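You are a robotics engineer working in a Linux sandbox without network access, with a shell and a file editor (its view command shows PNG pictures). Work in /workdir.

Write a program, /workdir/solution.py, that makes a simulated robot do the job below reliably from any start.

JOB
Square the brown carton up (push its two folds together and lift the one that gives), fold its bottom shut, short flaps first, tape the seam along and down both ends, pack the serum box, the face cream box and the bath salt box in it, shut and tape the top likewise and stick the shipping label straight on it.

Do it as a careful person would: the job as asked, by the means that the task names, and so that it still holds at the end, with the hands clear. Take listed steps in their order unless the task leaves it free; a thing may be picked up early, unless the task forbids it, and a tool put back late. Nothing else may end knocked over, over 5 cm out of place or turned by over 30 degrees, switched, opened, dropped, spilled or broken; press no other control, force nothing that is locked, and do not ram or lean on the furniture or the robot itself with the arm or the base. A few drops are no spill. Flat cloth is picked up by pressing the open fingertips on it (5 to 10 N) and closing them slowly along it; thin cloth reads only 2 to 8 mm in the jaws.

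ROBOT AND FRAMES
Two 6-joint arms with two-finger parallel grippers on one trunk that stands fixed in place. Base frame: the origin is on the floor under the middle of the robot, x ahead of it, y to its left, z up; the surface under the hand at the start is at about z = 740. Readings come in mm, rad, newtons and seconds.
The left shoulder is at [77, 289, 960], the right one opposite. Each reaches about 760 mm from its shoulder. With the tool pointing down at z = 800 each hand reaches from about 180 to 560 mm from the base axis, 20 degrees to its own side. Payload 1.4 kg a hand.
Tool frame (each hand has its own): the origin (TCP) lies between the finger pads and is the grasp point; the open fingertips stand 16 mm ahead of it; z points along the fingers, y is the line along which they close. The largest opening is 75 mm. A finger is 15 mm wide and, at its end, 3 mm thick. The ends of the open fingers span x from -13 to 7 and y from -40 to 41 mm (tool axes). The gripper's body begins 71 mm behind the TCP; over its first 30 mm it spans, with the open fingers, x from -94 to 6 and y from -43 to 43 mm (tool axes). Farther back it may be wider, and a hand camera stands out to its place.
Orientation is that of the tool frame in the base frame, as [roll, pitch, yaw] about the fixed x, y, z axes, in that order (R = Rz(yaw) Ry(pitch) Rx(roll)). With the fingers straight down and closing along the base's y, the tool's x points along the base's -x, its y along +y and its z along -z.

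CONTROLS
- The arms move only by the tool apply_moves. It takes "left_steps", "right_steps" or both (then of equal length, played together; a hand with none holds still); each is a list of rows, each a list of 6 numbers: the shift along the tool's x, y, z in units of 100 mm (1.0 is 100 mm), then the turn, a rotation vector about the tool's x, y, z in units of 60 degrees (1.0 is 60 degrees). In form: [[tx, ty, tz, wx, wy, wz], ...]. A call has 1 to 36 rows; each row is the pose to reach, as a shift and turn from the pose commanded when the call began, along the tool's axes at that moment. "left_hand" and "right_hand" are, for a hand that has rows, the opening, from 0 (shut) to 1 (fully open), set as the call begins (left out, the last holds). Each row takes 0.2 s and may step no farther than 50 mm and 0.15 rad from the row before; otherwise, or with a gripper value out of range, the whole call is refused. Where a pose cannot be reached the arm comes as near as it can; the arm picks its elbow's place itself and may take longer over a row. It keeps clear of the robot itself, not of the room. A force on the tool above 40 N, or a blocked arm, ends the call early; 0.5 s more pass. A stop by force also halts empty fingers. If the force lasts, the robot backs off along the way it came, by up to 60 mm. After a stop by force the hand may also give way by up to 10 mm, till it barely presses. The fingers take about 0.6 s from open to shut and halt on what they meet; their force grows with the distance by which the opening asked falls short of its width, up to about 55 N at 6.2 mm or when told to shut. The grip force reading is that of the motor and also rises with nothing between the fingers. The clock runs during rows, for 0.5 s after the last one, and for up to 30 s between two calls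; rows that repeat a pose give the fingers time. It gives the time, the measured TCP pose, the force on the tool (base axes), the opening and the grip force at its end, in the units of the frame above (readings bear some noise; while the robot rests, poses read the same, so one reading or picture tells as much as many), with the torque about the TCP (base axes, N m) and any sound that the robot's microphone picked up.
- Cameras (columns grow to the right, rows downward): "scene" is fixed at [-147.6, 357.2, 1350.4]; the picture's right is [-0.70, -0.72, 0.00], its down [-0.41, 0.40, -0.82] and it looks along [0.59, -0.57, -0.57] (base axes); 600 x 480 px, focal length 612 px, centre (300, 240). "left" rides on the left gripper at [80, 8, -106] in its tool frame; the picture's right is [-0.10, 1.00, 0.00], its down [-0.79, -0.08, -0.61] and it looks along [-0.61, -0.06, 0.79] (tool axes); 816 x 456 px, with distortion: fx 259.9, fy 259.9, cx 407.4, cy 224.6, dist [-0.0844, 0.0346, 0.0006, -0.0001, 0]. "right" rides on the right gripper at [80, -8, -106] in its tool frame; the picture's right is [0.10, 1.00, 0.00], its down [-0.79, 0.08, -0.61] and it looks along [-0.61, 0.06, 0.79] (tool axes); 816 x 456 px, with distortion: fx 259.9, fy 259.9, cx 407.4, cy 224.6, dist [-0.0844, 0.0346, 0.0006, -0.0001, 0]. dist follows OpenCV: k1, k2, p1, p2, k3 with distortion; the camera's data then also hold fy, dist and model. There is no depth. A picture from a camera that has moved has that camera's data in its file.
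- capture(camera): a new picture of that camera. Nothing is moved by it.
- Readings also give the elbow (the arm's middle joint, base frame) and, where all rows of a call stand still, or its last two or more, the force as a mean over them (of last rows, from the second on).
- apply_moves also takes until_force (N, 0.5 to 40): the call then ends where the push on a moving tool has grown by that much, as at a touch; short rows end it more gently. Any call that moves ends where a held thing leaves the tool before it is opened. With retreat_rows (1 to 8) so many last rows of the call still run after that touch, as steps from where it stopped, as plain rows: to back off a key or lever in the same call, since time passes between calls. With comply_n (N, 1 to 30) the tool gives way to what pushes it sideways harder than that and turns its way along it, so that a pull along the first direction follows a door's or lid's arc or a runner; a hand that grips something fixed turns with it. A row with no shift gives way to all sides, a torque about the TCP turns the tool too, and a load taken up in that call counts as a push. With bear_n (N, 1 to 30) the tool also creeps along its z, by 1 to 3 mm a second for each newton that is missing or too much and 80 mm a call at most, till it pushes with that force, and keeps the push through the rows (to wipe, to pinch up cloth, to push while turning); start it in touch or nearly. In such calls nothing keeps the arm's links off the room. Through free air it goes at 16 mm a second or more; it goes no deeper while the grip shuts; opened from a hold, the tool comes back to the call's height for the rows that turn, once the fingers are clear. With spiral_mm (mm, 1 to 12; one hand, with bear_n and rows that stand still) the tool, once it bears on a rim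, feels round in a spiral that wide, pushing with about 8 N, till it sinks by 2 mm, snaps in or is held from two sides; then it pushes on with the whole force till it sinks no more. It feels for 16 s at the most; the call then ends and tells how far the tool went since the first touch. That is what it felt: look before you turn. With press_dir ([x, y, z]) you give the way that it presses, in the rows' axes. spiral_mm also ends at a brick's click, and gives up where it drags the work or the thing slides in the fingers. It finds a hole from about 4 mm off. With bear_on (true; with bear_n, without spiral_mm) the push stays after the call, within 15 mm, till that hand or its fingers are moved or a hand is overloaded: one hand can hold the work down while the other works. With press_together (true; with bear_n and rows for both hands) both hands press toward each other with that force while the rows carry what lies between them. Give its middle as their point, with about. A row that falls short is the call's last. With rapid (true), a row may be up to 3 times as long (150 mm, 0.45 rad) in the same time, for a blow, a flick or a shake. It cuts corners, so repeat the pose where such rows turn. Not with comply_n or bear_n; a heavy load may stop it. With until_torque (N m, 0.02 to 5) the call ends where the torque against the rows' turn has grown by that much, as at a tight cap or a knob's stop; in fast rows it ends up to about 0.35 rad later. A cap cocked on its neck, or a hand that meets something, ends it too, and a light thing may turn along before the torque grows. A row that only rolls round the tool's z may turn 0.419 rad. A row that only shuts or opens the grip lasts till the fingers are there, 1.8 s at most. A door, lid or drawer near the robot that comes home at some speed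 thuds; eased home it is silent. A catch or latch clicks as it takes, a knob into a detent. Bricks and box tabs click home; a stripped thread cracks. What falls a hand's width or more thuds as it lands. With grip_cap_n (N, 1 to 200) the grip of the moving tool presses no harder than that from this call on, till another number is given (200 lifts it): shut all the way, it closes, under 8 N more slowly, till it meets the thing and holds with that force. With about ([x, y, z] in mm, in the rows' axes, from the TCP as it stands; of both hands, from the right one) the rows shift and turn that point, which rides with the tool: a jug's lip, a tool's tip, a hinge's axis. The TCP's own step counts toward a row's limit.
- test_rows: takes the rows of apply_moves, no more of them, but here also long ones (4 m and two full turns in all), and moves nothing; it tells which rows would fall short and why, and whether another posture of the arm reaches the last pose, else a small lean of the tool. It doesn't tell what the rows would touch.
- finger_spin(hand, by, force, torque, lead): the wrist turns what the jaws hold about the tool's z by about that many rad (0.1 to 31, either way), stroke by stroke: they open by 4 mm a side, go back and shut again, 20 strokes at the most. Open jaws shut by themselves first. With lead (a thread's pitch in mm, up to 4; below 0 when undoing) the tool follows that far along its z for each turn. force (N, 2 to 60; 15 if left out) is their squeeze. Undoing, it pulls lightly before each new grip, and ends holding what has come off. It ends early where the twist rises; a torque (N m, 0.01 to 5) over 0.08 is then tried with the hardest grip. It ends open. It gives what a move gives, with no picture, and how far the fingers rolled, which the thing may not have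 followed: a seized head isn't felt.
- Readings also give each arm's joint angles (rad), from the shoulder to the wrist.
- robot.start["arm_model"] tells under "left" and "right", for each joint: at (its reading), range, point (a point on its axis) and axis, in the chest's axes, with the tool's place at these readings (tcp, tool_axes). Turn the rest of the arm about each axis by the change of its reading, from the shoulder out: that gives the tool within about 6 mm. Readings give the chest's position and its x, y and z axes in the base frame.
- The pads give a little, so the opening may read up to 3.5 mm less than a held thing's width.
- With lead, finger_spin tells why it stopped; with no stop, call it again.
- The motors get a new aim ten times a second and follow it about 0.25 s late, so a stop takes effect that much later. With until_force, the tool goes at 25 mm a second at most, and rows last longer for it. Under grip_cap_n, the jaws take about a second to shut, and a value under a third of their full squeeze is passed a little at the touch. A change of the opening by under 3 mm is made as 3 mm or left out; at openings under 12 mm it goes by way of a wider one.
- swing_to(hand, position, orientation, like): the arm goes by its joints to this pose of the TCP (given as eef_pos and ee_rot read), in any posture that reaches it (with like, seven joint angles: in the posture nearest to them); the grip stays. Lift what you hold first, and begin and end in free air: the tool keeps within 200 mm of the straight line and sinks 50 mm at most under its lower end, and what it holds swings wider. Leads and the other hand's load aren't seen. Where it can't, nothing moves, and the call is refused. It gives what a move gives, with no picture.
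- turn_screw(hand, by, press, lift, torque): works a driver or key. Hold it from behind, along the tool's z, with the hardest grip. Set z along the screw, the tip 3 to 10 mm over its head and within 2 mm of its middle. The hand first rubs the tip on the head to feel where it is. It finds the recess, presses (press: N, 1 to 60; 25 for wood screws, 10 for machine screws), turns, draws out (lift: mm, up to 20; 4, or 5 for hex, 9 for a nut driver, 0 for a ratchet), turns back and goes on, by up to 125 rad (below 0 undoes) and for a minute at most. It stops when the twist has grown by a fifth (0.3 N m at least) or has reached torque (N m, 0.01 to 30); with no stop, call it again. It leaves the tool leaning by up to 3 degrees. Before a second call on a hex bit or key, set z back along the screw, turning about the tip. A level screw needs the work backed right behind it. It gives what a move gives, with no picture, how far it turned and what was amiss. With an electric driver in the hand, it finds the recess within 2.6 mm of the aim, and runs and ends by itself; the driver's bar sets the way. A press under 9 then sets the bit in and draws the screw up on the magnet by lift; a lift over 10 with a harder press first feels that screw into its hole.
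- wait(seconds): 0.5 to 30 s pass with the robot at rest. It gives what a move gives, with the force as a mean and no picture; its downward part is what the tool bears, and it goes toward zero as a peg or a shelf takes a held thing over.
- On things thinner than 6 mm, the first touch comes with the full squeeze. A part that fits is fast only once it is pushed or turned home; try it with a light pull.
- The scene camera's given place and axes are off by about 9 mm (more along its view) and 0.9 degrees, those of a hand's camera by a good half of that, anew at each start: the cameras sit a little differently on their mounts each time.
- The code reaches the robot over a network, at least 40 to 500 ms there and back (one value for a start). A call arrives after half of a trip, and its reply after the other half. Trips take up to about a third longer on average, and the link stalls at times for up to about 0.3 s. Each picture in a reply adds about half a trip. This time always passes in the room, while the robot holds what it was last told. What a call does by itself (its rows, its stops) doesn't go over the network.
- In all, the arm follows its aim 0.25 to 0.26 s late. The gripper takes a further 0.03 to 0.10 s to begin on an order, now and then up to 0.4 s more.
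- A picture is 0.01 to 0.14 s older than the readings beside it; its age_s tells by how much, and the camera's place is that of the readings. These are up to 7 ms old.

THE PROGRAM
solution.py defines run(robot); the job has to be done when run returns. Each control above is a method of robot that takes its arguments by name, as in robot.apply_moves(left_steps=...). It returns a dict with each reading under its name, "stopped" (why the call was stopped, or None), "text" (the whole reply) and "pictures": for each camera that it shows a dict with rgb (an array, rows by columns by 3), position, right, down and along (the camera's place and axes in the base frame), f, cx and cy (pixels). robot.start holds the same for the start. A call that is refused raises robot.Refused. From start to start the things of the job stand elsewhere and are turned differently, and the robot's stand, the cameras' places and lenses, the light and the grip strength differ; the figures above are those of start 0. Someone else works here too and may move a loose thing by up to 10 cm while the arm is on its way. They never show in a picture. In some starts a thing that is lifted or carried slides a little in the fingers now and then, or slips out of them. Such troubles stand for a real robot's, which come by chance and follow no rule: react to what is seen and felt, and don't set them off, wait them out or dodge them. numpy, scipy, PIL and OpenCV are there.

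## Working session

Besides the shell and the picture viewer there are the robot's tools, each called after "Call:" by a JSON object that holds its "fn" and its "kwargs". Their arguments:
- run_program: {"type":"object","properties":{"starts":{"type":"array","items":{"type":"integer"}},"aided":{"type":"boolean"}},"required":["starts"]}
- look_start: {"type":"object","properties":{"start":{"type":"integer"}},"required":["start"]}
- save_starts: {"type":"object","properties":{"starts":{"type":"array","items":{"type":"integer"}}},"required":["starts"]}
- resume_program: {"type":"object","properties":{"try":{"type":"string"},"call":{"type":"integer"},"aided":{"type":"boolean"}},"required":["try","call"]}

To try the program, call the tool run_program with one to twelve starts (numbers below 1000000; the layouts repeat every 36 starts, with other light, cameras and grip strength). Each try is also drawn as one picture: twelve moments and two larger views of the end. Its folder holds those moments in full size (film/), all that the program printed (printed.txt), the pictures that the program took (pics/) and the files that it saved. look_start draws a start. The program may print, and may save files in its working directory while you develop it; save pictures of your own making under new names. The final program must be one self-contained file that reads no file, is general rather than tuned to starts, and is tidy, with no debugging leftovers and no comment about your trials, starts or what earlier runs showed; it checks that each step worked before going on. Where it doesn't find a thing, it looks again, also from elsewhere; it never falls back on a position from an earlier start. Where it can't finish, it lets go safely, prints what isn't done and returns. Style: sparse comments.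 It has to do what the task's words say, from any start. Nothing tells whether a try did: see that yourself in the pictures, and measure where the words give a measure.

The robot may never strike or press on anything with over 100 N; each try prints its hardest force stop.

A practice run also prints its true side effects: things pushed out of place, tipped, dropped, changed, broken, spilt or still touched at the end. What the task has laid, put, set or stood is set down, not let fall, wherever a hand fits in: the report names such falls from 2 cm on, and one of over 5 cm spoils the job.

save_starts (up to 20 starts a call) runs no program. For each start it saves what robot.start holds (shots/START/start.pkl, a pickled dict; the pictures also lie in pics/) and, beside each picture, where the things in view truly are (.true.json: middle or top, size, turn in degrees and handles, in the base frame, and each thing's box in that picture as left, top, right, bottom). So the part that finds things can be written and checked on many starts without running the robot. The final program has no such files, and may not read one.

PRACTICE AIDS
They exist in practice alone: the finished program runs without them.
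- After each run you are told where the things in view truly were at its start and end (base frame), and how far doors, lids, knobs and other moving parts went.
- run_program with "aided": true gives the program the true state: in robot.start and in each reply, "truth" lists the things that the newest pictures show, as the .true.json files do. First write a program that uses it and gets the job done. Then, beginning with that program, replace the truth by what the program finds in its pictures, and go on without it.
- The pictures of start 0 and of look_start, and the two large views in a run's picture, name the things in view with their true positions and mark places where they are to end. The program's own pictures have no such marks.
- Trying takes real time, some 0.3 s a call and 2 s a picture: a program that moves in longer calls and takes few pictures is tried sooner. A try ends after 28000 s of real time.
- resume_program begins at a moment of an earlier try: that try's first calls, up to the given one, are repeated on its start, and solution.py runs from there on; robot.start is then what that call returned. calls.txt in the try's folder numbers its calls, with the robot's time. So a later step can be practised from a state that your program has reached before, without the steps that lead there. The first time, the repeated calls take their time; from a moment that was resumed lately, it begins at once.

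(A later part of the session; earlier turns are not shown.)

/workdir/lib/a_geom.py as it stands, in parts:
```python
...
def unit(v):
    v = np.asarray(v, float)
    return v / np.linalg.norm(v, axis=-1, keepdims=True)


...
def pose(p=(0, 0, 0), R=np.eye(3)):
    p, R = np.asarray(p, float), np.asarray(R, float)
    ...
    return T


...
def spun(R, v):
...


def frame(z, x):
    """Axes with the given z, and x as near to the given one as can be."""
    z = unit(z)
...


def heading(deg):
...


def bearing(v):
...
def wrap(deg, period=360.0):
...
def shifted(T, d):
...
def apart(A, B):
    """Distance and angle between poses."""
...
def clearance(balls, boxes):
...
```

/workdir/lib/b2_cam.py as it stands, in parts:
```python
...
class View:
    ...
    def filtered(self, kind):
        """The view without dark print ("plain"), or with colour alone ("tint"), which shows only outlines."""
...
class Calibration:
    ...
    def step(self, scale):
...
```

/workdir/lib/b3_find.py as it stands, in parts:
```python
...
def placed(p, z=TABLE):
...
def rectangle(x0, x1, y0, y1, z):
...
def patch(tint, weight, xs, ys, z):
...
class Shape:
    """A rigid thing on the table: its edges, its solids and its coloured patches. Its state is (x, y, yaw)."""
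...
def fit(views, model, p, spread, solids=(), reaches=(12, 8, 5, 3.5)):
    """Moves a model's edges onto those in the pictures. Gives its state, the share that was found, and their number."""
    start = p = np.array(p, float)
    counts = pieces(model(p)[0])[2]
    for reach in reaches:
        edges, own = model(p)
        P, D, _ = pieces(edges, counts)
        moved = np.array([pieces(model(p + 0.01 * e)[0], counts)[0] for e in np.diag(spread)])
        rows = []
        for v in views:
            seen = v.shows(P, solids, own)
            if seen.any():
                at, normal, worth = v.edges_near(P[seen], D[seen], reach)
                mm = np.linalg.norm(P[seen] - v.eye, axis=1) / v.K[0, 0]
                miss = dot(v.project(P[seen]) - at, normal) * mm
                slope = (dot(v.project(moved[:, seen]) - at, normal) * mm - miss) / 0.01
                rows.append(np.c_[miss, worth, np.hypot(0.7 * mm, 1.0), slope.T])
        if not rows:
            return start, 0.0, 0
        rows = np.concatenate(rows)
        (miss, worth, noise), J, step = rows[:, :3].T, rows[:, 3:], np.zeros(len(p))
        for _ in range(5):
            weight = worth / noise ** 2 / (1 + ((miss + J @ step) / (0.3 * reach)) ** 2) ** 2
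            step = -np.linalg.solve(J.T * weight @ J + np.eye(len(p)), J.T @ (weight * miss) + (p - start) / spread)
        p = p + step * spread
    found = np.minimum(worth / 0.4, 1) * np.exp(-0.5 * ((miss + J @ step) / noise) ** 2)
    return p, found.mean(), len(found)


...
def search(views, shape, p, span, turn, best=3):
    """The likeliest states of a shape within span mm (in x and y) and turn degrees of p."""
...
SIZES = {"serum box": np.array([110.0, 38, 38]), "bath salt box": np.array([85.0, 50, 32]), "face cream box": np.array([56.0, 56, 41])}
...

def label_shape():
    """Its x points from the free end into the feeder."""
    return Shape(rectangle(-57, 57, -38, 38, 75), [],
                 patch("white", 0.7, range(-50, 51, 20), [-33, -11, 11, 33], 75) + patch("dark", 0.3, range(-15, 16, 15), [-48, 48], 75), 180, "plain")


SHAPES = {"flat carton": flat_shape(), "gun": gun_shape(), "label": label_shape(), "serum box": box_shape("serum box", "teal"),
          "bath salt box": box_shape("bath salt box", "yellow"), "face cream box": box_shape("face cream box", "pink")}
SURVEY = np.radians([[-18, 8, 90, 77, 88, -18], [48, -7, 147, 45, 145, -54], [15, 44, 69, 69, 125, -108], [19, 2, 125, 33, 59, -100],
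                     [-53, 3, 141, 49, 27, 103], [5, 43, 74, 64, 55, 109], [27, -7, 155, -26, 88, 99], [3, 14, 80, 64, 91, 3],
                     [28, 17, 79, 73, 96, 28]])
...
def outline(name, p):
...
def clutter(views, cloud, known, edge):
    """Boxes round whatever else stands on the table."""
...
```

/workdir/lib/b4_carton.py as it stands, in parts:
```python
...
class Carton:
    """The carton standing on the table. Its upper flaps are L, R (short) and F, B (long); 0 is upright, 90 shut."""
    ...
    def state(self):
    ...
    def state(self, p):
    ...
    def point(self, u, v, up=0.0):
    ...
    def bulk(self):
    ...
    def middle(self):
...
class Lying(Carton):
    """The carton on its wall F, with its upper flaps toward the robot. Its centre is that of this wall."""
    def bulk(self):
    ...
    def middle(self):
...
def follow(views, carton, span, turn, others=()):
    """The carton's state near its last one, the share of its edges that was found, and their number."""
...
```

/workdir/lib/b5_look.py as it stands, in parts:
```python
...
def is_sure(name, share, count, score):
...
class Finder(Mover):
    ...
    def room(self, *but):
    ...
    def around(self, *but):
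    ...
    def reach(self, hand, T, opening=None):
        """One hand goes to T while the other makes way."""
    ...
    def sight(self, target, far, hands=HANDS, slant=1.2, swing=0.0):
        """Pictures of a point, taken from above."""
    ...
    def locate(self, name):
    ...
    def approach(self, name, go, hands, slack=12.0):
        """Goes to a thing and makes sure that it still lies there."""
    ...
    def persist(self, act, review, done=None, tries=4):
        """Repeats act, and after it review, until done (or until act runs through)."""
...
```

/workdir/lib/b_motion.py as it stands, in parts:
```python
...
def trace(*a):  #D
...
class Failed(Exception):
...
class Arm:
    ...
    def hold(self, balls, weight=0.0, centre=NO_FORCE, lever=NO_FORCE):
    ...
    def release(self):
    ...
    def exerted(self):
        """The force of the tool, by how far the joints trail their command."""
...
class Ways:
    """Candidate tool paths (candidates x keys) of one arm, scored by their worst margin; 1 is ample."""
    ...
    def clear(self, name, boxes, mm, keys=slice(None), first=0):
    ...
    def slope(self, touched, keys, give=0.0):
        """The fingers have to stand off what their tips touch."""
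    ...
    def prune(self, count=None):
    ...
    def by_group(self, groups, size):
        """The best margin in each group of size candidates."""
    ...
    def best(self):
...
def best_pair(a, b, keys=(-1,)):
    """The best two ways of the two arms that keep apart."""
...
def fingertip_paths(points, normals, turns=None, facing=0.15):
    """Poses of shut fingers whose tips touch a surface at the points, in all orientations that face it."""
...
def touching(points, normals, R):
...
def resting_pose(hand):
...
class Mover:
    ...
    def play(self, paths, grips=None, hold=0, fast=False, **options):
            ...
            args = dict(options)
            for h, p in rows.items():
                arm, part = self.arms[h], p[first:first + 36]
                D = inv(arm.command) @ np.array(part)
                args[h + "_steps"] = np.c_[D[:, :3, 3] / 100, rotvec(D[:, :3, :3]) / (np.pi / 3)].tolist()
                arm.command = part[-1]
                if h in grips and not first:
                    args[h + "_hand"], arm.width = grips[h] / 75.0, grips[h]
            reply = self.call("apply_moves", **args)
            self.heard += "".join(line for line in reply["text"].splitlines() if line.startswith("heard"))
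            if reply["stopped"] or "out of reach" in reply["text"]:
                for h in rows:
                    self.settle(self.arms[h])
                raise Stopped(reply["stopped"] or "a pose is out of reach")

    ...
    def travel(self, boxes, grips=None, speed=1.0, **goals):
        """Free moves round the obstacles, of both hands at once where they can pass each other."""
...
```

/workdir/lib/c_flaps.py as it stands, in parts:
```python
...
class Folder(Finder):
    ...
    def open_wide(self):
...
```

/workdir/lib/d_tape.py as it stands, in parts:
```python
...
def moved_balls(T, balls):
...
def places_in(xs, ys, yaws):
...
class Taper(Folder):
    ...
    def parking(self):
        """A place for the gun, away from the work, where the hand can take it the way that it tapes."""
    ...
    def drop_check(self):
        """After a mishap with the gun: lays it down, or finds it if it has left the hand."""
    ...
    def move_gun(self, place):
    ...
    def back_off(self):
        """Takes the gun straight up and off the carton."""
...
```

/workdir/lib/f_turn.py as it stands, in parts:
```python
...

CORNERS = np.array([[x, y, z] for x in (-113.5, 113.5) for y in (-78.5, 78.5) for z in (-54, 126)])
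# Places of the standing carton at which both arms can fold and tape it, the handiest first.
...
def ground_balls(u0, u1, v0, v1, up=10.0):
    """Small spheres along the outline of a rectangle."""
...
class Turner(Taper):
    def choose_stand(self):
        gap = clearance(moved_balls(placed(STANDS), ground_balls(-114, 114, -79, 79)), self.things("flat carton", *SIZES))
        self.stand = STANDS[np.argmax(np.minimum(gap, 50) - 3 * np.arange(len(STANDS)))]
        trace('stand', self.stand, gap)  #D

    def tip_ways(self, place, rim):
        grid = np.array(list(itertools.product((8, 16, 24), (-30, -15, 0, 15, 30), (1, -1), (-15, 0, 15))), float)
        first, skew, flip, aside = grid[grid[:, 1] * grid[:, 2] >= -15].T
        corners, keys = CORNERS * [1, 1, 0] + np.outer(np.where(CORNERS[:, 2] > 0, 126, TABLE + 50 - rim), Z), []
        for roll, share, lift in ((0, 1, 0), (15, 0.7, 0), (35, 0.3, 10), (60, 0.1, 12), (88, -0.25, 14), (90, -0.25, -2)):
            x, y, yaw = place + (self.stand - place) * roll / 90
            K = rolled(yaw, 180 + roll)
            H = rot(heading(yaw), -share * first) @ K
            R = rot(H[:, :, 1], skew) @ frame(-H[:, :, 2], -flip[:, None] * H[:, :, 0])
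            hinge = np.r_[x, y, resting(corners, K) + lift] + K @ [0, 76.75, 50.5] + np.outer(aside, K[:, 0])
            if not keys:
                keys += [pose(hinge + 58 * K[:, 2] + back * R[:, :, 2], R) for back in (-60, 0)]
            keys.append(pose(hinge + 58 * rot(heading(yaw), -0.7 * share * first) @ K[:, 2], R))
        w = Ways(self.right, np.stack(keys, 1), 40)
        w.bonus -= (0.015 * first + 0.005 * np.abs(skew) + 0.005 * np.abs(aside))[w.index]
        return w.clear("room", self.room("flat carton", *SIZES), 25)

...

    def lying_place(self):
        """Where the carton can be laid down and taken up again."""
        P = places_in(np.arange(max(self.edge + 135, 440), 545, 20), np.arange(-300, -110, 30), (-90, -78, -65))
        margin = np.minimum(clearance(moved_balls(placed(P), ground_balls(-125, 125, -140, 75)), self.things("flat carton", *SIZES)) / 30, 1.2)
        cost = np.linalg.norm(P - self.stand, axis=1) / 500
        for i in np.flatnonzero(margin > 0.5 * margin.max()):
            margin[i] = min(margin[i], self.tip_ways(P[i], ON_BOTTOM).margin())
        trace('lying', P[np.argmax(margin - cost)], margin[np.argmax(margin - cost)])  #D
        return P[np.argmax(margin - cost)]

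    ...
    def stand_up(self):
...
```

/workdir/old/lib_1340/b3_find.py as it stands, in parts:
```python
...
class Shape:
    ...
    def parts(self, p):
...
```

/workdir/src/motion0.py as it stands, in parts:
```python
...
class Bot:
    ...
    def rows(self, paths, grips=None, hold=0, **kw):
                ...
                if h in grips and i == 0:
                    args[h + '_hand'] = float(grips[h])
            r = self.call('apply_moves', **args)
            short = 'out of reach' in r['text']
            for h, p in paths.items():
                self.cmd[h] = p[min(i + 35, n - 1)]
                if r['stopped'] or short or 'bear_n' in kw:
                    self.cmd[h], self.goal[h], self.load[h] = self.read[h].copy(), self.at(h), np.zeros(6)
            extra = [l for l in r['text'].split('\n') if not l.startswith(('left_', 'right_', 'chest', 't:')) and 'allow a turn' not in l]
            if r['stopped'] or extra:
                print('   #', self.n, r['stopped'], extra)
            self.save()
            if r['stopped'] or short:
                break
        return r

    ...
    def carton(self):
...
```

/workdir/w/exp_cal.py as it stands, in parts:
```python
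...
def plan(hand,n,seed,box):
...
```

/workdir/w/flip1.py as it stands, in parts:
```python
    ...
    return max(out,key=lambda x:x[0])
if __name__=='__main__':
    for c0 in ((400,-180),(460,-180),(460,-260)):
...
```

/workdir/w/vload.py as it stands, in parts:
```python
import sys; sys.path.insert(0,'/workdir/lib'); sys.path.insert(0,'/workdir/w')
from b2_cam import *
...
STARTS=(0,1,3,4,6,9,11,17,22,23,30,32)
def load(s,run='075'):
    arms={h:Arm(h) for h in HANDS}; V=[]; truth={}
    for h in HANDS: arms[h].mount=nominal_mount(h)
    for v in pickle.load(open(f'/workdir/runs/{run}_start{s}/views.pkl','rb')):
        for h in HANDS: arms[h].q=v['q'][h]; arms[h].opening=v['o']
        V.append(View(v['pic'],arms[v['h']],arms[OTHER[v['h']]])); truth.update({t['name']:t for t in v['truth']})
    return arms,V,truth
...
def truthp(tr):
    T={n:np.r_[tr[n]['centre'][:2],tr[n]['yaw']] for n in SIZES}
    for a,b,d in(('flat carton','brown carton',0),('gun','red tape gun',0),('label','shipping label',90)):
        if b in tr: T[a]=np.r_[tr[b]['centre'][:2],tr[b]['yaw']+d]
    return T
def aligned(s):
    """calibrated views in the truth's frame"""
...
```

```bash
cd /workdir; python - <<'E'
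s=open('lib/f_turn.py').read()
s=s.replace("def tip_ways(self, place, rim):","def tip_ways(self, place, rim, *but):").replace('''w.clear("room", self.room("flat carton", *SIZES), 25)''','''w.clear("room", self.room(*but), 25)''')
s=s.replace("def lying_place(self):","def lying_place(self, *but):").replace('''ground_balls(-125, 125, -140, 75)), self.things("flat carton", *SIZES))''','''ground_balls(-125, 125, -140, 75)), self.things(*but))''').replace("self.tip_ways(P[i], ON_BOTTOM).margin()","self.tip_ways(P[i], ON_BOTTOM, *but).margin()")
s=s.replace('''self.things("flat carton", *SIZES))''','''self.things(*MOVABLE))''').replace("CORNERS = np.array(",'MOVABLE = ("flat carton", *SIZES)\nCORNERS = np.array(',1)
open('lib/f_turn.py','w').write(s)
E
cat > lib/g_pack.py <<'E'
from f_turn import *


# ---------------------------------------------------------------- the boxes

# Each box's turn and its way down as (height over the floor, across the carton, lean). The short flaps need both ends free.
PACKED = {"bath salt box": (180, [(198, 8, 20), (143, 16, 24), (93, 28, 26), (22, 37, 26), (0, 38, 26)]),
          "face cream box": (180, [(198, -5, 12), (143, -10, 6), (93, -16, 2), (30, -19, 0), (0, -12, 0)]),
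          "serum box": (-90, [(198, -5, 0), (143, -5, 0), (93, -5, 0), (63, -5, 0), (41, -5, 0)])}
FLOOR = TABLE + 7


def box_grasps(size, tilts, leans=(0,), offsets=(0,)):
    """Tool poses round the box's middle, closing across its width."""
    turns = (0, 90, 180, 270) if size[0] == size[1] else (0, 180)
    grid = np.array(list(itertools.product(turns, tilts, leans, offsets)), float)
    turn, tilt, lean, offset = grid.T
    T = pose(np.outer(offset, X) + (size[2] / 2 - 3) * Z, rot(X, lean) @ rot(Y, tilt) @ frame(-Z, X))
    return pose(R=rot(Z, turn)) @ T, grid


def box_balls(size):
    r = min(size[1], size[2]) / 2
    return np.array([[x, y, 0, r * 1.15] for x in np.linspace(-1, 1, 3) * (size[0] / 2 - r) for y in (r - size[1] / 2, size[1] / 2 - r)])


def box_at(name, p):
    return placed(p, TABLE + SIZES[name][2] / 2)


def gape(name, spare=22):
    return min(SIZES[name][1] + spare, 75)


class Packer(Turner):
    def pick_ways(self, hand, name, places, G, boxes):
        T = (box_at(name, places)[..., None, :, :] @ G).reshape(-1, 4, 4)
        w = Ways(self.arms[hand], np.stack([T @ pose([0, 0, -55]), T], 1), gape(name), len(T))
        return w.clear("room", boxes, 10)

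    def packing(self, name, c):
        """Grasps of a box and, for each, the right hand's best way down into the carton."""
        size, (turn, way) = SIZES[name], PACKED[name]
        G, grid = box_grasps(size, (-10, -5, 0, 5, 10), offsets=(8, 16) if turn < 0 else (-8, 0, 8))
        keys = []
        for height, across, lean in way:
            R = rot(c.u, lean) @ rot(Z, c.yaw + turn)
            keys.append(pose(np.r_[c.point(0, across)[:2], FLOOR + height + np.abs(R[2]) @ size / 2], R))
        w = Ways(self.right, np.array(keys)[None] @ (pose(R=rot(Z, -grid[:, 0])) @ G)[:, None], gape(name, 9))
        w.bonus = -0.01 * np.abs(grid[w.index][:, [1, 3]]).sum(1)
        w.clear("carton", c.parts(), 7)
        return G[w.index], w

    def pack_plan(self, name):
        G, into = self.packing(name, self.carton)
        w = self.pick_ways("right", name, self.places[name], G, self.around(name))
        w.margins["into"] = 1.3 + 2 * (into.score()[w.index] - into.score().max())
        w.prune()
        trace('pack', name, w, (into, w.index[0]))  #D
        return w.margin(), G[w.index[0]], into.T[w.index[0]]

    def restow(self, name, zones, urge):
        """Moves a box to a spot outside the zones; urge is how much it counts that the right hand can pack it from there."""
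        size, now, boxes = SIZES[name], self.places[name], self.around(name)
        P = places_in(np.arange(self.edge + 50, 560, 25), np.arange(-90, self.leftmost + 130, 25), range(0, 90 if size[0] == size[1] else 180, 30))
        balls = moved_balls(box_at(name, P), box_balls(size))
        gap = np.minimum(clearance(balls, boxes[1:]), clearance(balls, zones) + 18)
        P, gap = P[gap > min(18, gap.max() - 1)], gap[gap > min(18, gap.max() - 1)]
        upright = self.carton or Carton(self.stand, ON_BOTTOM, F=-10, B=-10)
        G, into = self.packing(name, upright)
        G = G[into.score() > into.score().max() - 0.02][:4]
        later = self.pick_ways("right", name, P, G, self.room(name, "flat carton") + upright.bulk()).by_group(len(P), len(G))
        worth = urge * (later > 0.7) * np.minimum(later, 1.2) + np.minimum(gap, 40) / 100 - np.linalg.norm((P - now)[:, :2], axis=1) / 1000
        order = np.argsort(-worth)[:60]
        P, worth = np.r_[P[order], P[order] + 180 * Z], np.tile(worth[order], 2)
        G, grid = box_grasps(size, (0, 15, 30, 45), (-12, 0, 12), (0,) if size[0] < 80 else (-15, 0, 15))
        level = pose(G[:, :3, 3], rot(Z, grid[:, 0]) @ rot(X, -grid[:, 2]) @ rot(Z, -grid[:, 0]) @ G[:, :3, :3])
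        plans = []
        for hand in HANDS:
            up = self.pick_ways(hand, name, now, G, boxes)
            up.bonus = -np.abs(grid[up.index]) @ [0, 0.004, 0.03, 0.005]
            up.prune(8)
            down = self.pick_ways(hand, name, P, level[up.index], boxes)
            i, j = np.divmod(down.index, len(up.index))
            down.margins["pick"], down.bonus = up.margin(j), up.bonus[j] + worth[i]
            i, j = divmod(down.prune().index[0], len(up.index))
            plans.append((down.score()[0] - 9 * (down.margin() < 0), down, G[up.index[j]], P[i]))
        _, down, grasp, spot = max(plans, key=lambda plan: plan[0])
        hand, (above, T) = down.arm.hand, down.best()
        trace('restow', name, hand, spot)  #D
        self.pick(hand, name, grasp)
        self.travel(self.around(), **{hand: shifted(T, 45 * Z)})
        self.let_go(hand, name, [above, shifted(T, 14 * Z), T], 22)
        self.places[name] = spot

    def pick(self, hand, name, grasp):
        arm, size, at = self.arms[hand], SIZES[name], lambda: box_at(name, self.places[name]) @ grasp
        self.approach(name, lambda: self.reach(hand, at() @ pose([0, 0, -55]), gape(name)), [hand], 16)
        T, D = at(), inv(grasp)
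        self.go(mm=20, **{hand: [T @ pose([0, 0, -40]), T]})
        self.go(grips={hand: 0}, hold=6, options=dict(grip_cap_n=12))
        self.show('grip')  #D
        if abs(arm.opening - size[1] + 1) > 6:
            raise Failed(f"the {name} is not in the hand")
        arm.hold(moved_balls(D, box_balls(size)), 1.0, D[:3, 3])
        arm.width, self.carried = size[1], (arm, name, T, self.places.pop(name))
        self.go(mm=25, **{hand: shifted(T, 50 * Z)})

    def let_go(self, hand, name, path, spare):
        arm = self.arms[hand]
        self.go(mm=16, **{hand: list(path[1:-1])})
        self.go(mm=8, hold=1, **{hand: (path[-1], -2 * Z)})
        self.show('down')  #D
        if arm.at[2, 3] > path[-1][2, 3] + 16:
            self.go(mm=22, **{hand: list(path[-2::-1])})
            raise Failed(f"the {name} does not go down")
        arm.release()
        self.carried = None
        self.go(grips={hand: gape(name, spare)}, hold=3, options=dict(grip_cap_n=200), **{hand: path[-1]})
        self.go(mm=22, **{hand: list(path[-2::-1])})

    def box_check(self, name):
        """After a mishap with a box: puts it back, or finds it if it has left the hand."""
        if self.carried:
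            (arm, _, T, place), self.carried = self.carried, None
            if arm.opening > SIZES[name][1] - 8:
                self.go(**{arm.hand: shifted(arm.at, np.clip(self.carton.rim + 135 - arm.at[2, 3], 0, 200) * Z if self.over_carton(arm) else 0)})
                self.travel(self.around(), **{arm.hand: shifted(T, 45 * Z)})
                self.let_go(arm.hand, name, [T @ pose([0, 0, -55]), shifted(T, 14 * Z), T], 22)
                self.places[name] = place
                return
            arm.release()
            if self.over_carton(arm):
                return
            self.places[name] = np.r_[arm.at[:2, 3], place[2]]
        if name in self.places:
            self.locate(name)

    def over_carton(self, arm):
        c = self.carton
        return c and (np.abs((arm.at[:3, 3] - c.point(0, 0)) @ np.c_[c.u, c.v]) < [105, 70]).all()

    def clear_away(self, zones):
        blocks = lambda name: clearance(moved_balls(box_at(name, self.places[name]), box_balls(SIZES[name])), zones) < -4
        for name in sorted(SIZES, key=lambda name: -self.places[name][1]):
            self.persist(lambda: self.restow(name, zones, 0.8), lambda: (self.carried or blocks(name)) and self.box_check(name),
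                         lambda: not blocks(name))

    def pack(self, name):
        def act():
            if self.pack_plan(name)[0] < 0.55:
                self.restow(name, [], 3.0)
            _, grasp, path = self.pack_plan(name)
            self.pick("right", name, grasp)
            self.travel(self.around(), right=path[0])
            self.let_go("right", name, path, 9)

        def review():
            self.box_check(name)
            self.track()

        self.persist(act, review, lambda: name not in self.places, 5)
E
cat > lib/h_square.py <<'E'
from g_pack import *


# ---------------------------------------------------------------- squaring the carton up

FLAT_MIDDLE = pose([75, 0, 0])
FLAT_BALLS = ground_balls(-110, 260, -126, 126)
OPENING_ANGLES = np.array([0.0, 30, 60, 90, 108, 136])


def backing_poses():
    """The left fingertips on the table at the near fold, in the flat carton's frame."""
    tilt, pitch, twist = places_in((32, 40), (0, 12), (-15, 0, 15)).T
    R = rot(Z, twist) @ rot(X, pitch) @ rot(Y, -tilt) @ frame(-Z, -Y)
    return touching(np.array([[-134.0, 0, 35], [-112, 0, 0]]), Z, R[:, None]), -0.01 * (tilt + pitch + np.abs(twist))


def lifting_poses(angles):
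    """The right fingertips at the far fold as it rises."""
    pitch, twist = places_in((0, 12, 24), (-15, 0, 15)).T
    a, lean = np.radians(angles), np.interp(angles, [80, 108], [0, 25])
    tips = np.c_[112 + 150 * np.cos(a) + np.interp(angles, [0, 15], [0, 3]) + 0.15 * lean, 0 * a, np.maximum(150 * np.sin(a) - 2.5, 2)]
    R = rot(Y, -lean) @ (rot(Z, twist) @ rot(X, pitch))[:, None] @ frame(-Z, -Y)
    return touching(tips, Z, R), -0.01 * (pitch + np.abs(twist))


def between(a, b, steps):
    """Places of the flat carton on its way from a to each of b, turning about its middle."""
    a, b = (np.r_["-1", p[..., :2] + 75 * heading(p[..., 2])[..., :2], p[..., 2:]] for p in (a, b))
    P = a + np.linspace(0, 1, steps)[:, None] * (b - a)[..., None, :]
    return P - 75 * heading(P[..., 2])


class Squarer(Packer):
    def square_ways(self, places, *but):
        ways = []
        for arm, (local, bonus) in ((self.left, backing_poses()), (self.right, lifting_poses(OPENING_ANGLES))):
            T = (placed(places)[..., None, None, :, :] @ local).reshape(-1, local.shape[1], 4, 4)
            w = Ways(arm, T, 0.0, len(T))
            w.bonus, w.size = bonus[w.index % len(local)], len(local)
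            ways.append(w.clear("room", self.things("flat carton", *but), 20, slice(2)))
        return ways

    def flat_margins(self, P, *but):
        """How well the carton can be squared up and tipped at each of these places."""
        things = self.things("flat carton", *but)
        support = np.minimum(P[:, 0] - 85, np.minimum(P[:, 0] - 135 * heading(P[:, 2])[:, 0], P[:, 0] + 200 * heading(P[:, 2])[:, 0]) - 10)
        margin = np.min([w.by_group(len(P), w.size) for w in self.square_ways(P, *but)] +
                        [1 + (support - self.edge) / 30, clearance(moved_balls(placed(P), ground_balls(-175, 100, -126, 126, 55)), things) / 15], 0)
        for i in np.flatnonzero(margin > min(0.6, margin.max() - 0.1)):
            margin[i] = min(margin[i], self.tip_ways(P[i] - 20 * heading(P[i, 2]), ON_FLAPS, "flat carton", *but).margin() + 0.1)
        return margin

    def flat_place(self):
        now = self.places["flat carton"]
        P = np.r_[[now], places_in(range(430, 531, 25), range(-300, -90, 25), (-98, -90, -82, -74, -66))]
        path = moved_balls(placed(between(now, P, 5)), FLAT_BALLS)
        gaps = clearance(path, self.things(*MOVABLE))
        margin = np.minimum(self.flat_margins(P, *SIZES), 1 + np.min(gaps - np.minimum(gaps[:, :1], 25), 1) / 15)
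        in_the_way = sum(clearance(path, [outline(name, self.places[name])]).min(1) < 10 for name in SIZES)
        in_the_way = in_the_way + sum(np.linalg.norm(P[:, :2] - 170 * heading(P[:, 2])[:, :2] - self.places[name][:2], axis=1) < 105 for name in SIZES)
        worth = np.minimum(margin, 1.05) - 0.03 * in_the_way - np.linalg.norm((P - now) * [1, 1, 2], axis=1) / 2000 - np.abs(P[:, 2] + 75) / 400
        worth[0] += 0.15
        trace('flat', now, P[worth.argmax()], margin[worth.argmax()])  #D
        return P[worth.argmax()]

    def drag_ways(self, hand, path, spots):
        points = [(placed(path) @ np.r_[u, v, 11, 1])[:, :3] for u, v in spots]
        w = Ways(self.arms[hand], np.concatenate([fingertip_paths(p, np.tile(Z, (len(p), 1)), facing=0.6) for p in points]))
        w.bonus -= 0.8 * w.T[:, 0, 2, 2]
        return w.clear("room", self.things("flat carton"), 20).slope([outline("flat carton", p) for p in path], range(len(path)), 0.1)

    def drag(self, goal):
        """Slides the flat carton under the fingertips: with both hands, which turns it too, or else with the right."""
        now = self.places["flat carton"]
        path = between(now, goal, 4)
        ways = [self.drag_ways("left", path, [(-75, -25), (-75, 25), (-30, 0)]), self.drag_ways("right", path, [(225, 0), (170, 0)])]
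        if min(w.margin() for w in ways) > 0.35:
            paths = dict(zip(HANDS, best_pair(*ways, (0, -1))))
        else:
            path = between(now, path[-1] + 75 * (heading(goal[2]) - heading(now[2])) + (now - goal) * Z, 4)
            paths = dict(right=self.drag_ways("right", path, [(75, 0)]).best())
        above = {"left": resting_pose("left"), **{h: shifted(T[0], 45 * Z) for h, T in paths.items()}}
        self.approach("flat carton", lambda: self.travel(self.around(), dict.fromkeys(paths, 0), **above), list(paths), 25)
        self.go(mm=12, rows=3, **{h: [T[0], (T[0], -6 * Z)] for h, T in paths.items()})
        pull = {h: 2 * unit(T[-1][:3, 3] - T[0][:3, 3] + 1e-3) for h, T in paths.items()}
        self.go(mm=14, hold=2, **{h: [(K, pull[h] - 6 * Z) for K in T[1:-1]] + [(T[-1], -6 * Z)] for h, T in paths.items()})
        self.show('dragged')  #D
        self.places["flat carton"] = path[-1]
        self.go(rows=2, **{h: [T[-1], shifted(T[-1], 45 * Z)] for h, T in paths.items()})

    def arrange(self):
        """Makes room: the gun and the boxes go aside, and the flat carton to where both hands reach its folds."""
        self.leftmost = max(self.places[name][1] for name in SIZES)
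        self.gun_home = self.places["gun"]
        self.move_gun(self.parking())
        self.choose_stand()
        goal, now = self.flat_place(), self.places["flat carton"]
        zones = [box(*(lambda T: (T[:3, 3], T[:3, :3]))(placed(p) @ pose(middle)), half) for p, middle, half in (
            (goal, [-150, 0, 0], [75, 85, 60]), (goal, [50, 0, 0], [225, 140, 60]), (self.stand, [0, 0, 0], [150, 115, 60]),
            (self.lying_place(*MOVABLE), [0, -32, 0], [150, 130, 60]), *((p, [75, 0, 0], [193, 134, 60]) for p in between(now, goal, 5)[1:] if goal is not now))]
        self.clear_away(zones)

        def well_placed():
            p = self.places["flat carton"]
            return np.linalg.norm((p - goal) * [1, 1, 2]) < 12 or self.flat_margins(p[None])[0] > 0.7

        self.persist(lambda: self.drag(goal), lambda: self.locate("flat carton"), well_placed, 5)

    def square(self):
        """Pushes the two folds together, lifts the far one and takes it past upright, since the creases spring back."""
        flat = self.carton is None
        place, first = (self.places["flat carton"], 0.0) if flat else (self.carton.state[:3], 90 - self.carton.shear)
        F, u = placed(place), heading(place[2])
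        left, right = self.square_ways(place[None])
        above, back = left.best()
        right.best()
        lifted = lambda angle: F @ lifting_poses(np.array([angle]))[0][right.index[0], 0]
        near = dict(left=above, right=shifted(lifted(first), 24 * u + 35 * Z))
        go = lambda: self.travel(self.around(), dict.fromkeys(HANDS, 0), **near)
        self.approach("flat carton", go, HANDS, 7) if flat else self.approach_carton(go, HANDS)
        self.go(mm=12, left=[shifted(back, -22 * u), (shifted(back, -22 * u), -4 * Z)], right=shifted(lifted(first), 24 * u))
        self.go(rows=4, hold=1, left=(back, 4 * u - 5 * Z), right=(lifted(first), -(5 if flat else 1) * u))
        self.show('touch')  #D
        if flat:
            back = pose(self.left.at[:3, 3], back[:3, :3])
            fold = pose(self.right.at[:3, 3], lifted(0)[:3, :3])
            slip = (fold[:3, 3] - lifted(0)[:3, 3]) @ u
            F = shifted(F, slip * u)
            for force, lift in ((8, 10), (11, 20), (15, 20), (19, 20), (23, 21), (27, 24)):
                self.go(rows=2, left=(back, force * u - (5 + force / 10) * Z), right=(shifted(fold, lift * Z), (0.5 + force * lift / 370) * Z - force * u))
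                self.show(f'{force}')  #D
                went = self.right.at[:3, 3] - fold[:3, 3]
                if went @ u < -25:
                    raise Failed("the fingers slip off the fold")
                if went[2] > lift + 7:
                    break
            first = np.degrees(np.arcsin(np.clip(went[2] / 150, 0.15, 0.9)))
        push = lambda angle, force: (lifted(angle), -force * unit(u * (220 + 150 * np.cos(np.radians(angle))) + 150 * np.sin(np.radians(angle)) * Z))
        self.go(rows=4, left=(back, 4 * u - 4 * Z), right=push(first + 1, 4))
        self.show('eased')  #D
        self.carton = Lying(np.r_[F[:2, 3], place[2]], ON_FLAPS)
        self.places.pop("flat carton", None)
        self.go(left=(back, 2 * u - 4 * Z), right=[push(a, 3) for a in np.arange(90, first + 4, -10.0)[::-1]] + [(lifted(99), -2 * u - Z)])
        self.show('99')  #D
        self.go(left=[shifted(back, 10 * Z - 14 * u), shifted(back, 70 * Z - 60 * u), shifted(back, 150 * Z - 130 * u)])
        self.go(right=[(lifted(108), -2 * u - 2 * Z)] + [(lifted(a), -0.5 * u - 3 * Z) for a in (117, 126, 136)], hold=1)
        self.show('136')  #D
        self.call("wait", seconds=self.creasing)
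        self.creasing += 8
        self.go(right=[shifted(lifted(a), 4 * u) for a in range(126, 69, -11)] + [shifted(lifted(70), 25 * u + 40 * Z)])

    def track_squared(self):
        c = self.carton
        if c is None:
            return self.locate("flat carton")
        views = self.sight(c.middle(), 340)
        fits = []
        for shear in (0, 15, 35, 55):
            c.state = np.r_[c.state[:3], shear, 0, 0, 0, 0]
            fits.append(follow(views, c, 60, 12, self.things()))
            fits[-1] = self.tracked(views, 60, 12, *fits[-1])  #D
            if fits[-1][1] > 0.45:
                break
        c.state, share, _ = max(fits, key=lambda f: f[1])
        if share < 0.33:
            self.places["flat carton"], self.carton = c.state[:3], None
            if not self.spot("flat carton", views, 130, 30):
                self.carton = Lying(self.places.pop("flat carton"), ON_FLAPS)
                self.track()

    def square_up(self):
        self.arrange()
        self.creasing = 9.0
        self.persist(self.square, self.track_squared, lambda: self.carton and self.carton.shear < 4)
        self.stand_up()
E
cat > lib/i_label.py <<'E'
from h_square import *


# ---------------------------------------------------------------- the label

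# The fingers' way as (ahead, up): off the feeder from the label's free end, and down onto the flap from the carton's middle.
PEEL = np.array([(0, 1), (-10, 21), (-40, 51), (-100, 71)], float)
LAY = np.array([(-42, 97), (-42, 60), (-52, 37), (-57, 22), (-85, 18), (-120, 42)], float)
LABEL_BESIDE = 37.0


class Labeller(Squarer):
    def label_poses(self, start, way, keys):
        pitch, flip = np.array(list(itertools.product((22, 16, 10), (1, -1))), float).T
        side = np.cross(Z, way)
        return pose(start + keys[:, :1] * way + keys[:, 1:] * Z, frame(rot(side, pitch) @ way, flip[:, None] * side)[:, None])

    def peel_poses(self):
        p = self.places["label"]
        T = self.label_poses(put(placed(p), [-59, 0, 76]), heading(p[2]), PEEL)
        return np.concatenate([T[:, :1] @ pose([0, 0, -50]), T], 1)

    def lay_label(self):
        """Peels the label off its feeder and lays it along the far flap, its hanging end first."""
        c = self.carton
        lay = self.label_poses(c.point(0, LABEL_BESIDE), c.u, LAY)
        w = Ways(self.left, np.concatenate([self.peel_poses(), lay], 1), 26)
        w.bonus = -0.1 * w.index
        w.clear("room", TOP + c.bulk(), 12, slice(5)).clear("things", self.things("label"), 12, slice(5)).best()
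        lay, peel = lay[w.index[0]], lambda: self.peel_poses()[w.index[0]]
        self.approach("label", lambda: self.reach("left", peel()[0], 26), ["left"], 16)
        self.go(mm=12, hold=1, left=[peel()[0], peel()[1]])
        self.go(grips=dict(left=0), hold=3, options=dict(grip_cap_n=200))
        self.show('label pinched')  #D
        self.go(mm=8, left=list(peel()[2:]))
        self.left.hold(np.array([[x, 0, z, 30.0] for x in (-20, 20) for z in (50, 100)]))
        try:
            self.go(left=shifted(self.left.goal, 50 * Z))
            self.travel(self.around(), left=lay[0])
            self.go(mm=8, hold=1, left=list(lay[1:4]))
            self.show('label down')  #D
        finally:
            self.left.release()
        self.go(grips=dict(left=14), hold=2)
        self.go(mm=8, left=list(lay[4:]))

    def find_label(self):
        """The label's place on the carton, if it lies there."""
        c, shape = self.carton, label_shape(ON_BOTTOM - TABLE + 2, 0.0)
        views = self.sight(c.point(0, 20), 280, slant=2.0)
        plain = [v.filtered("plain") for v in views]
        p, score = search(plain, shape, np.r_[c.point(0, LABEL_BESIDE)[:2], c.yaw], 70, 45, 1)[0]
        p, share, _ = fit(plain, shape.model, p, shape.spread)
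        trace('label on carton', (p[:2] - c.centre) @ np.c_[c.u, c.v][:2], p[2] - c.yaw, share, score)  #D
        self.label_place = p if share > 0.3 and score > 0.5 else None

    def press_label(self):
        points = put(placed(self.label_place, ON_BOTTOM + 2), [[x, 0, 0] for x in (42, 0, -42)])
        w = Ways(self.left, fingertip_paths(points, np.tile(Z, (3, 1)), facing=0.7))
        w.bonus -= w.T[:, 0, 2, 2]
        keys = w.slope([self.carton.bulk()[0]] * 3, range(3)).clear("room", self.room(), 25).best()
        self.reach("left", shifted(keys[0], 30 * Z), 0)
        for T in keys:
            self.go(mm=12, rows=2, left=[shifted(T, 18 * Z), T, (T, -7 * Z), (T, -7 * Z), T, shifted(T, 18 * Z)])

    def label(self):
        def review():
            self.find_label()
            if self.label_place is None:
                self.locate("label")

        self.label_place = None
        self.persist(self.lay_label, review, lambda: self.label_place is not None, 3)
        self.persist(self.press_label, self.find_label)
E
cat > lib/j_job.py <<'E'
from i_label import *


# ---------------------------------------------------------------- the job

class Job(Labeller):
    carried = None

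    def pack_all(self):
        self.open_wide()
        for name in PACKED:
            self.pack(name)

    def steps(self):
        return [("finding the things", self.survey),
                ("squaring the carton up", self.square_up),
                ("folding its bottom shut", self.fold_flaps),
                ("taping its bottom", self.tape),
                ("turning it upright", self.turn_over),
                ("packing the boxes", self.pack_all),
                ("folding its top shut", self.fold_flaps),
                ("taping its top", self.tape),
                ("sticking the label on", self.label)]

    def tidy_up(self):
        """Sets down what the hands hold, puts the gun back and takes the hands away."""
        chores = [("setting the box down", lambda: self.carried and self.box_check(self.carried[1])),
                  ("laying the tape gun down", lambda: len(self.right.held) and (self.back_off(), self.drop_check())),
                  ("putting the tape gun back", lambda: hasattr(self, "gun_home") and self.move_gun(self.gun_home)),
                  ("clearing the hands", lambda: self.travel(self.around(), **{h: resting_pose(h) for h in HANDS}))]
        return [name for name, chore in chores if not self.works(name, chore)]

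    def works(self, name, step):
        try:
            trace('=====', name)  #D
            step()
            return True
        except (Failed, self.robot.Refused) as why:
            print(f"{name} failed: {why}")
            return False

    def run(self):
        steps = self.steps()
        while steps and self.works(*steps[0]):
            steps.pop(0)
        if steps:
            self.works("letting go", self.withdraw)
        undone = [name for name, _ in steps] + self.tidy_up()
        print("not done: " + ", ".join(undone) if undone else "done")


def run(robot):
    Job(robot).run()
E
python - <<'E'
f=open('/workdir/lib/b3_find.py').read()
f=f.replace('''def label_shape():
    """Its x points from the free end into the feeder."""
    return Shape(rectangle(-57, 57, -38, 38, 75), [],
                 patch("white", 0.7, range(-50, 51, 20), [-33, -11, 11, 33], 75) + patch("dark", 0.3, range(-15, 16, 15), [-48, 48], 75), 180, "plain")
''','''def label_shape(z=75, dark=0.3):
    """Its x points from the free end into the dark feeder."""
    patches = patch("white", 1 - dark, range(-50, 51, 20), [-33, -11, 11, 33], z) + patch("dark", dark, range(-15, 16, 15), [-48, 48], z)
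    return Shape(rectangle(-57, 57, -38, 38, z), [], patches, 180, "plain")
''')
open('/workdir/lib/b3_find.py','w').write(f)
E
cat > lib/dev.py <<'E'
"""Development-only helpers: logging, truth comparison, dry runs."""
import sys, pickle, time, os, zlib
sys.path.insert(0,'/workdir/w')
from j_job import *
np.set_printoptions(precision=1,suppress=True,linewidth=200)
TRUE={"flat carton":("brown carton",0),"gun":("red tape gun",0),"label":("shipping label",90),**{n:(n,0) for n in SIZES}}
R1=lambda x: np.round(np.asarray(x,float),1).tolist()
R0=lambda x: np.round(np.asarray(x,float)).astype(int).tolist()
class Dev(Job):
    fallback=True; n=0; t=0; G=np.eye(4); truth={}; nview=0
    def __init__(s,robot):
        super().__init__(robot); s.all_truth={t['name']:t for t in robot.start.get('truth',[])}; s.t0=time.time()
    def resume(s,state):
        s.__dict__.update(pickle.load(open('/workdir/runs/'+state+'.pkl','rb'))); return s
    def call(s,name,**args):
        r=super().call(name,**args); s.n+=1; s.t=r.get('t',s.t)
        if r.get('truth'): s.truth={**s.truth,**{t['name']:t for t in r['truth']}}; s.all_truth.update(s.truth)
        extra=[l for l in r['text'].split('\n') if l and not l.startswith(('left_','right_','chest','t:','stops so far','stopped')) and 'allow a turn' not in l and name!='capture']
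        if r['stopped'] or extra: print('   #',s.n,r['stopped'] or '',*[e[:160] for e in extra],flush=True)
        return r
    def works(s,name,step):
        print(f'[{s.n}] t={s.t} real={time.time()-s.t0:.0f} cpu={time.process_time():.0f}',end=''); s.save(); return super().works(name,step)
    def save(s):
        if not isinstance(s,Dry): pickle.dump({k:v for k,v in s.__dict__.items() if k not in('robot',)},open(f'state{s.n}.pkl','wb'))
    def look(s,*hands):
        s.truth={}; return super().look(*hands)
    def log(s,kind,views,**more):
        V=[]
        for v in views:
            d=copy.copy(v.__dict__); d['png']=cv2.imencode('.png',d.pop('rgb'))[1]; d.pop('log'); d.pop('free'); V.append(d)
        pickle.dump(dict(kind=kind,views=V,truth=s.truth,G=s.G,things=s.things(),places=s.places,carton=s.carton,**more),open(f'log{s.n}_{kind}.pkl','wb')); s.save()
    def true_place(s,name,truth=None):
        n,d=TRUE[name]; t=(truth or s.truth).get(n)
        if t: return np.r_[put(s.G,t['centre'])[:2],t['yaw']+d+bearing(s.G[:,0])]
    def surveyed(s,found,views):
        N=[n for n in found if s.true_place(n,s.all_truth) is not None and n!='gun' and is_sure(n,*found[n][1:])]
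        if len(N)>1:
            A=np.array([s.true_place(n,s.all_truth)[:2] for n in N]); B=np.array([found[n][0][:2] for n in N]); a,b=A-A.mean(0),B-B.mean(0)
            th=np.degrees(np.arctan2((a[:,0]*b[:,1]-a[:,1]*b[:,0]).sum(),(a*b).sum()))
            s.G=pose(np.r_[B.mean(0),0],rot(Z,th))@pose(np.r_[-A.mean(0),0]); print('    gauge',R0(B.mean(0)-A.mean(0)),R1(th),'edge',s.edge)
        for n,f in found.items():
            t=s.true_place(n,s.all_truth); print('   ',n,R0(f[0]),None if t is None else R1(np.r_[(f[0]-t)[:2],wrap(f[0][2]-t[2],SHAPES[n].period)]),np.round(f[1:],2).tolist())
        s.truth=s.all_truth; s.log('survey',views,edge=s.edge,clutter=s.clutter)
    def spotted(s,name,views,span,turn,p,marks):
        t=s.true_place(name); s.log('spot',views,name=name,span=span,turn=turn,p=p,marks=marks,true=t); e=None
        if t is not None: e=np.r_[(p-t)[:2],wrap(p[2]-t[2],SHAPES[name].period)]
        print(f'[{s.n}] spot',name,span,R0(p),'err',None if e is None else R1(e),np.round(marks,2).tolist(),flush=True)
        if s.fallback and e is not None and (np.abs(e*[1,1,2]).max()>11 or not is_sure(name,*marks)) and np.abs(t-s.places[name])[:2].max()<span:
            print('    TRUTH USED'); return p-e,(1,99,1)
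        return p,marks
    def true_carton(s):
        c=s.carton; T=s.truth; end='bottom' if c.rim>900 else 'top'
        fl={k:T.get(f'brown carton {k} {end} flap') for k in('left','right','front','back')}; fl={k:t for k,t in fl.items() if t}
        lg=[k for k in('front','back') if k in fl]; sh=[k for k in('left','right') if k in fl]
        if not lg or not sh or len(lg)+len(sh)<3: return None
        piv={k:put(s.G,t['pivot']) for k,t in fl.items()}; ax={k:spun(s.G,t['axis']) for k,t in fl.items()}
        mid=np.mean([piv[k] for k in (lg if len(lg)==2 else sh)],0)
        u=unit(piv['left']-piv['right']) if len(sh)==2 else unit(ax[lg[0]]); u=u*np.sign(u@c.u); yaw=bearing(u); v=heading(yaw+90)
        lying=abs(ax[sh[0]][2])>.3; up=Z if lying else v
        w=unit(piv['front']-piv['back']) if len(lg)==2 else unit(ax[sh[0]]); w=w*np.sign(w@up); shear=np.degrees(np.arcsin(w@u))
        ang=dict(c.angle)
        for k in sh: ang['R' if (piv[k]-mid)@u>0 else 'L']=fl[k]['now']
        for k in lg: ang['B' if (piv[k]-mid)@up>0 else 'F']=fl[k]['now']
        if lying!=isinstance(c,Lying): print('    TRUE lying',lying); return None
        if lying: mid=mid+(50.5 if len(lg)==2 else 46.5)*v-76.7*w
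        elif abs(mid[2]-c.rim)>12: print('    TRUE rim',mid[2]); return None
        return np.r_[mid[:2],yaw,shear,[ang[k] for k in 'LRFB']]
    def tracked(s,views,span,turn,p,share,count):
        t=s.true_carton(); s.log('track',views,span=span,turn=turn,p=p,marks=(share,count),true=t)
        print(f'[{s.n}] t={s.t} track',type(s.carton).__name__,R0(p),'err',None if t is None else R0(p-t),round(share,2),count,flush=True)
        if s.fallback and t is not None and (np.abs((p-t)*[1,1,2,2,1,1,1,1]).max()>10 or share<.34):
            print('    TRUTH USED'); return t,1,99
        return p,share,count
    def confirmed(s,views,p,share,count):
        t=s.true_carton(); s.log('confirm',views,p=p,marks=(share,count),true=t)
        print(f'[{s.n}] confirm',R0((p-s.carton.state)[:3]),round(share,2),count,'true',None if t is None else R0((t-s.carton.state)[:3]),flush=True)
        if s.fallback and t is not None: return t,1,99
        return p,share,count
    def show(s,tag=''):
        o=f'[{s.n}] t={s.t} {tag}'
        for h,a in s.arms.items():
            o+=f' | {h[0]} p={R0(a.at[:3,3])} e={R0(a.at[:3,3]-a.goal[:3,3])}/{np.degrees(apart(a.at,a.goal)[1]):.0f} W={R0(a.exerted())} o={a.opening}'
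        print(o.replace(', ',','),flush=True)
    def roller(s,tag):
        c=s.carton; d=put(s.right.at,s.right.lever)-c.point(0,0); G=s.right.at@inv(s.grasp)
        print(f'[{s.n}] {tag} roller',round(d@c.u),round(d@c.v),round(d[2]),'beta',round(np.degrees(np.arctan2(-G[2,0],G[:3,0]@c.u))),flush=True)
class Stub:
    class Refused(Exception): pass
    def __init__(s): s.start=pickle.load(open('/workdir/shots/19/start.pkl','rb'))
class Dry(Dev):
    """no robot: the arms arrive where they're told and the things stay as believed"""
    quiet=True
    def call(s,name,**args):
        s.n+=1
        if name=='apply_moves':
            k=max(len(v) for kk,v in args.items() if kk.endswith('_steps')); s.t=round(s.t+k*.2+.9,1)
            for a in s.arms.values():
                a.q=a.aim; a.opening=a.width
            if s.right.width==0 and s.fake: s.right.opening=s.fake
            if s.left.width==0 and s.fake: s.left.opening=s.fake
        return {'stopped':None,'text':'heard: rip, snap','pictures':{}}
    fake=0
    def pick(s,hand,name,grasp): s.fake=SIZES[name][1]; super().pick(hand,name,grasp); s.fake=0
    def take_gun(s,g): s.fake=22; super().take_gun(g); s.fake=0
    def look(s,*hands): s.t+=.5*len(hands); s.nview+=len(hands); return []
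    def spot(s,*a,**k): return True
    def track(s): s.sight(s.carton.middle(),340)
    def track_squared(s): s.track()
    def approach_carton(s,go,hands): go(); s.look(*hands)
    def find_label(s): s.sight(s.carton.point(0,20),280,slant=2.0); s.label_place=np.r_[s.carton.point(0,37)[:2],s.carton.yaw]
    def show(s,tag=''): pass
    def roller(s,tag): pass
    def survey(s):
        D=pickle.load(open(f'/workdir/w/layout{s.layout}.pkl','rb')); s.places=dict(D['T']); s.edge=D['edge']; s.clutter=D['cl']
        s.places['label'][2]=wrap(s.places['label'][2],180)
        s.travel(UNSEEN,**{h:fk(h,SURVEY[-1]) for h in HANDS})
    def curve(s,*a,**k):
        Q,short=super().curve(*a,**k)
        if short>8: print('    CURVE short',round(float(short)),sys._getframe(2).f_code.co_name,sys._getframe(3).f_code.co_name,sys._getframe(4).f_code.co_name)
        return Q,short
if __name__=='__main__':
    for k in sys.argv[1:]:
        print('######## layout',k); j=Dry(Stub()); j.layout=k; j.run(); print('views',j.nview,'calls',j.n,'t',j.t)
E
cat > w/relay.py <<'E'
import sys; sys.path.insert(0,'/workdir/w')
from vload import *
for s in STARTS:
    arms,V,T,cloud=aligned(s); D=pickle.load(open(f'/workdir/w/layout{s}.pkl','rb'))
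    D['cl']=clutter(V,cloud,[outline(n,p) for n,p in D['T'].items()],D['edge']); pickle.dump(D,open(f'/workdir/w/layout{s}.pkl','wb'))
E
python w/relay.py; time python lib/dev.py 0 2>&1 | cut -c1-220
```

```text
######## layout 0
[0] t=0 real=0 cpu=1    ===== finding the things
[1] t=2.5 real=0 cpu=1    ===== squaring the carton up
    parking [330.0, -742.0, 10.0] 1.5
    way right r:reac1.3,trun8.0,room10.0
    stand [445.0, -180.0, -52.0] [81.8, 96.9, 115.4, 133.8, 149.0]
Traceback (most recent call last):
  File "/workdir/lib/dev.py", line 123, in <module>
    print('######## layout',k); j=Dry(Stub()); j.layout=k; j.run(); print('views',j.nview,'calls',j.n,'t',j.t)
                                                           ~~~~~^^
  File "/workdir/lib/j_job.py", line 44, in run
    while steps and self.works(*steps[0]):
                    ~~~~~~~~~~^^^^^^^^^^^
  File "/workdir/lib/dev.py", line 22, in works
    print(f'[{s.n}] t={s.t} real={time.time()-s.t0:.0f} cpu={time.process_time():.0f}',end=''); s.save(); return super().works(name,step)
                                                                                                                 ~~~~~~~~~~~~~^^^^^^^^^^^
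  File "/workdir/lib/j_job.py", line 36, in works
    step()
    ~~~~^^
  File "/workdir/lib/h_square.py", line 173, in square_up
    self.arrange()
    ~~~~~~~~~~~~^^
  File "/workdir/lib/h_square.py", line 98, in arrange
    goal, now = self.flat_place(), self.places["flat carton"]
                ~~~~~~~~~~~~~~~^^
  File "/workdir/lib/h_square.py", line 59, in flat_place
    margin = np.minimum(self.flat_margins(P, *SIZES), 1 + np.min(gaps - np.minimum(gaps[:, :1], 25), 1) / 15)
                        ~~~~~~~~~~~~~~~~~^^^^^^^^^^^
  File "/workdir/lib/h_square.py", line 48, in flat_margins
    margin = np.min([w.by_group(len(P), w.size) for w in self.square_ways(P, *but)] +
                                                         ~~~~~~~~~~~~~~~~^^^^^^^^^
  File "/workdir/lib/h_square.py", line 37, in square_ways
    for arm, (local, bonus) in ((self.left, backing_poses()), (self.right, lifting_poses(OPENING_ANGLES))):
                                                                           ~~~~~~~~~~~~~^^^^^^^^^^^^^^^^
  File "/workdir/lib/h_square.py", line 20, in lifting_poses
    pitch, twist = places_in((0, 12, 24), (-15, 0, 15)).T
                   ~~~~~~~~~^^^^^^^^^^^^^^^^^^^^^^^^^^^
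TypeError: places_in() missing 1 required positional argument: 'yaws'
real	0m0.799s
user	0m0.891s
sys	0m0.089s
```

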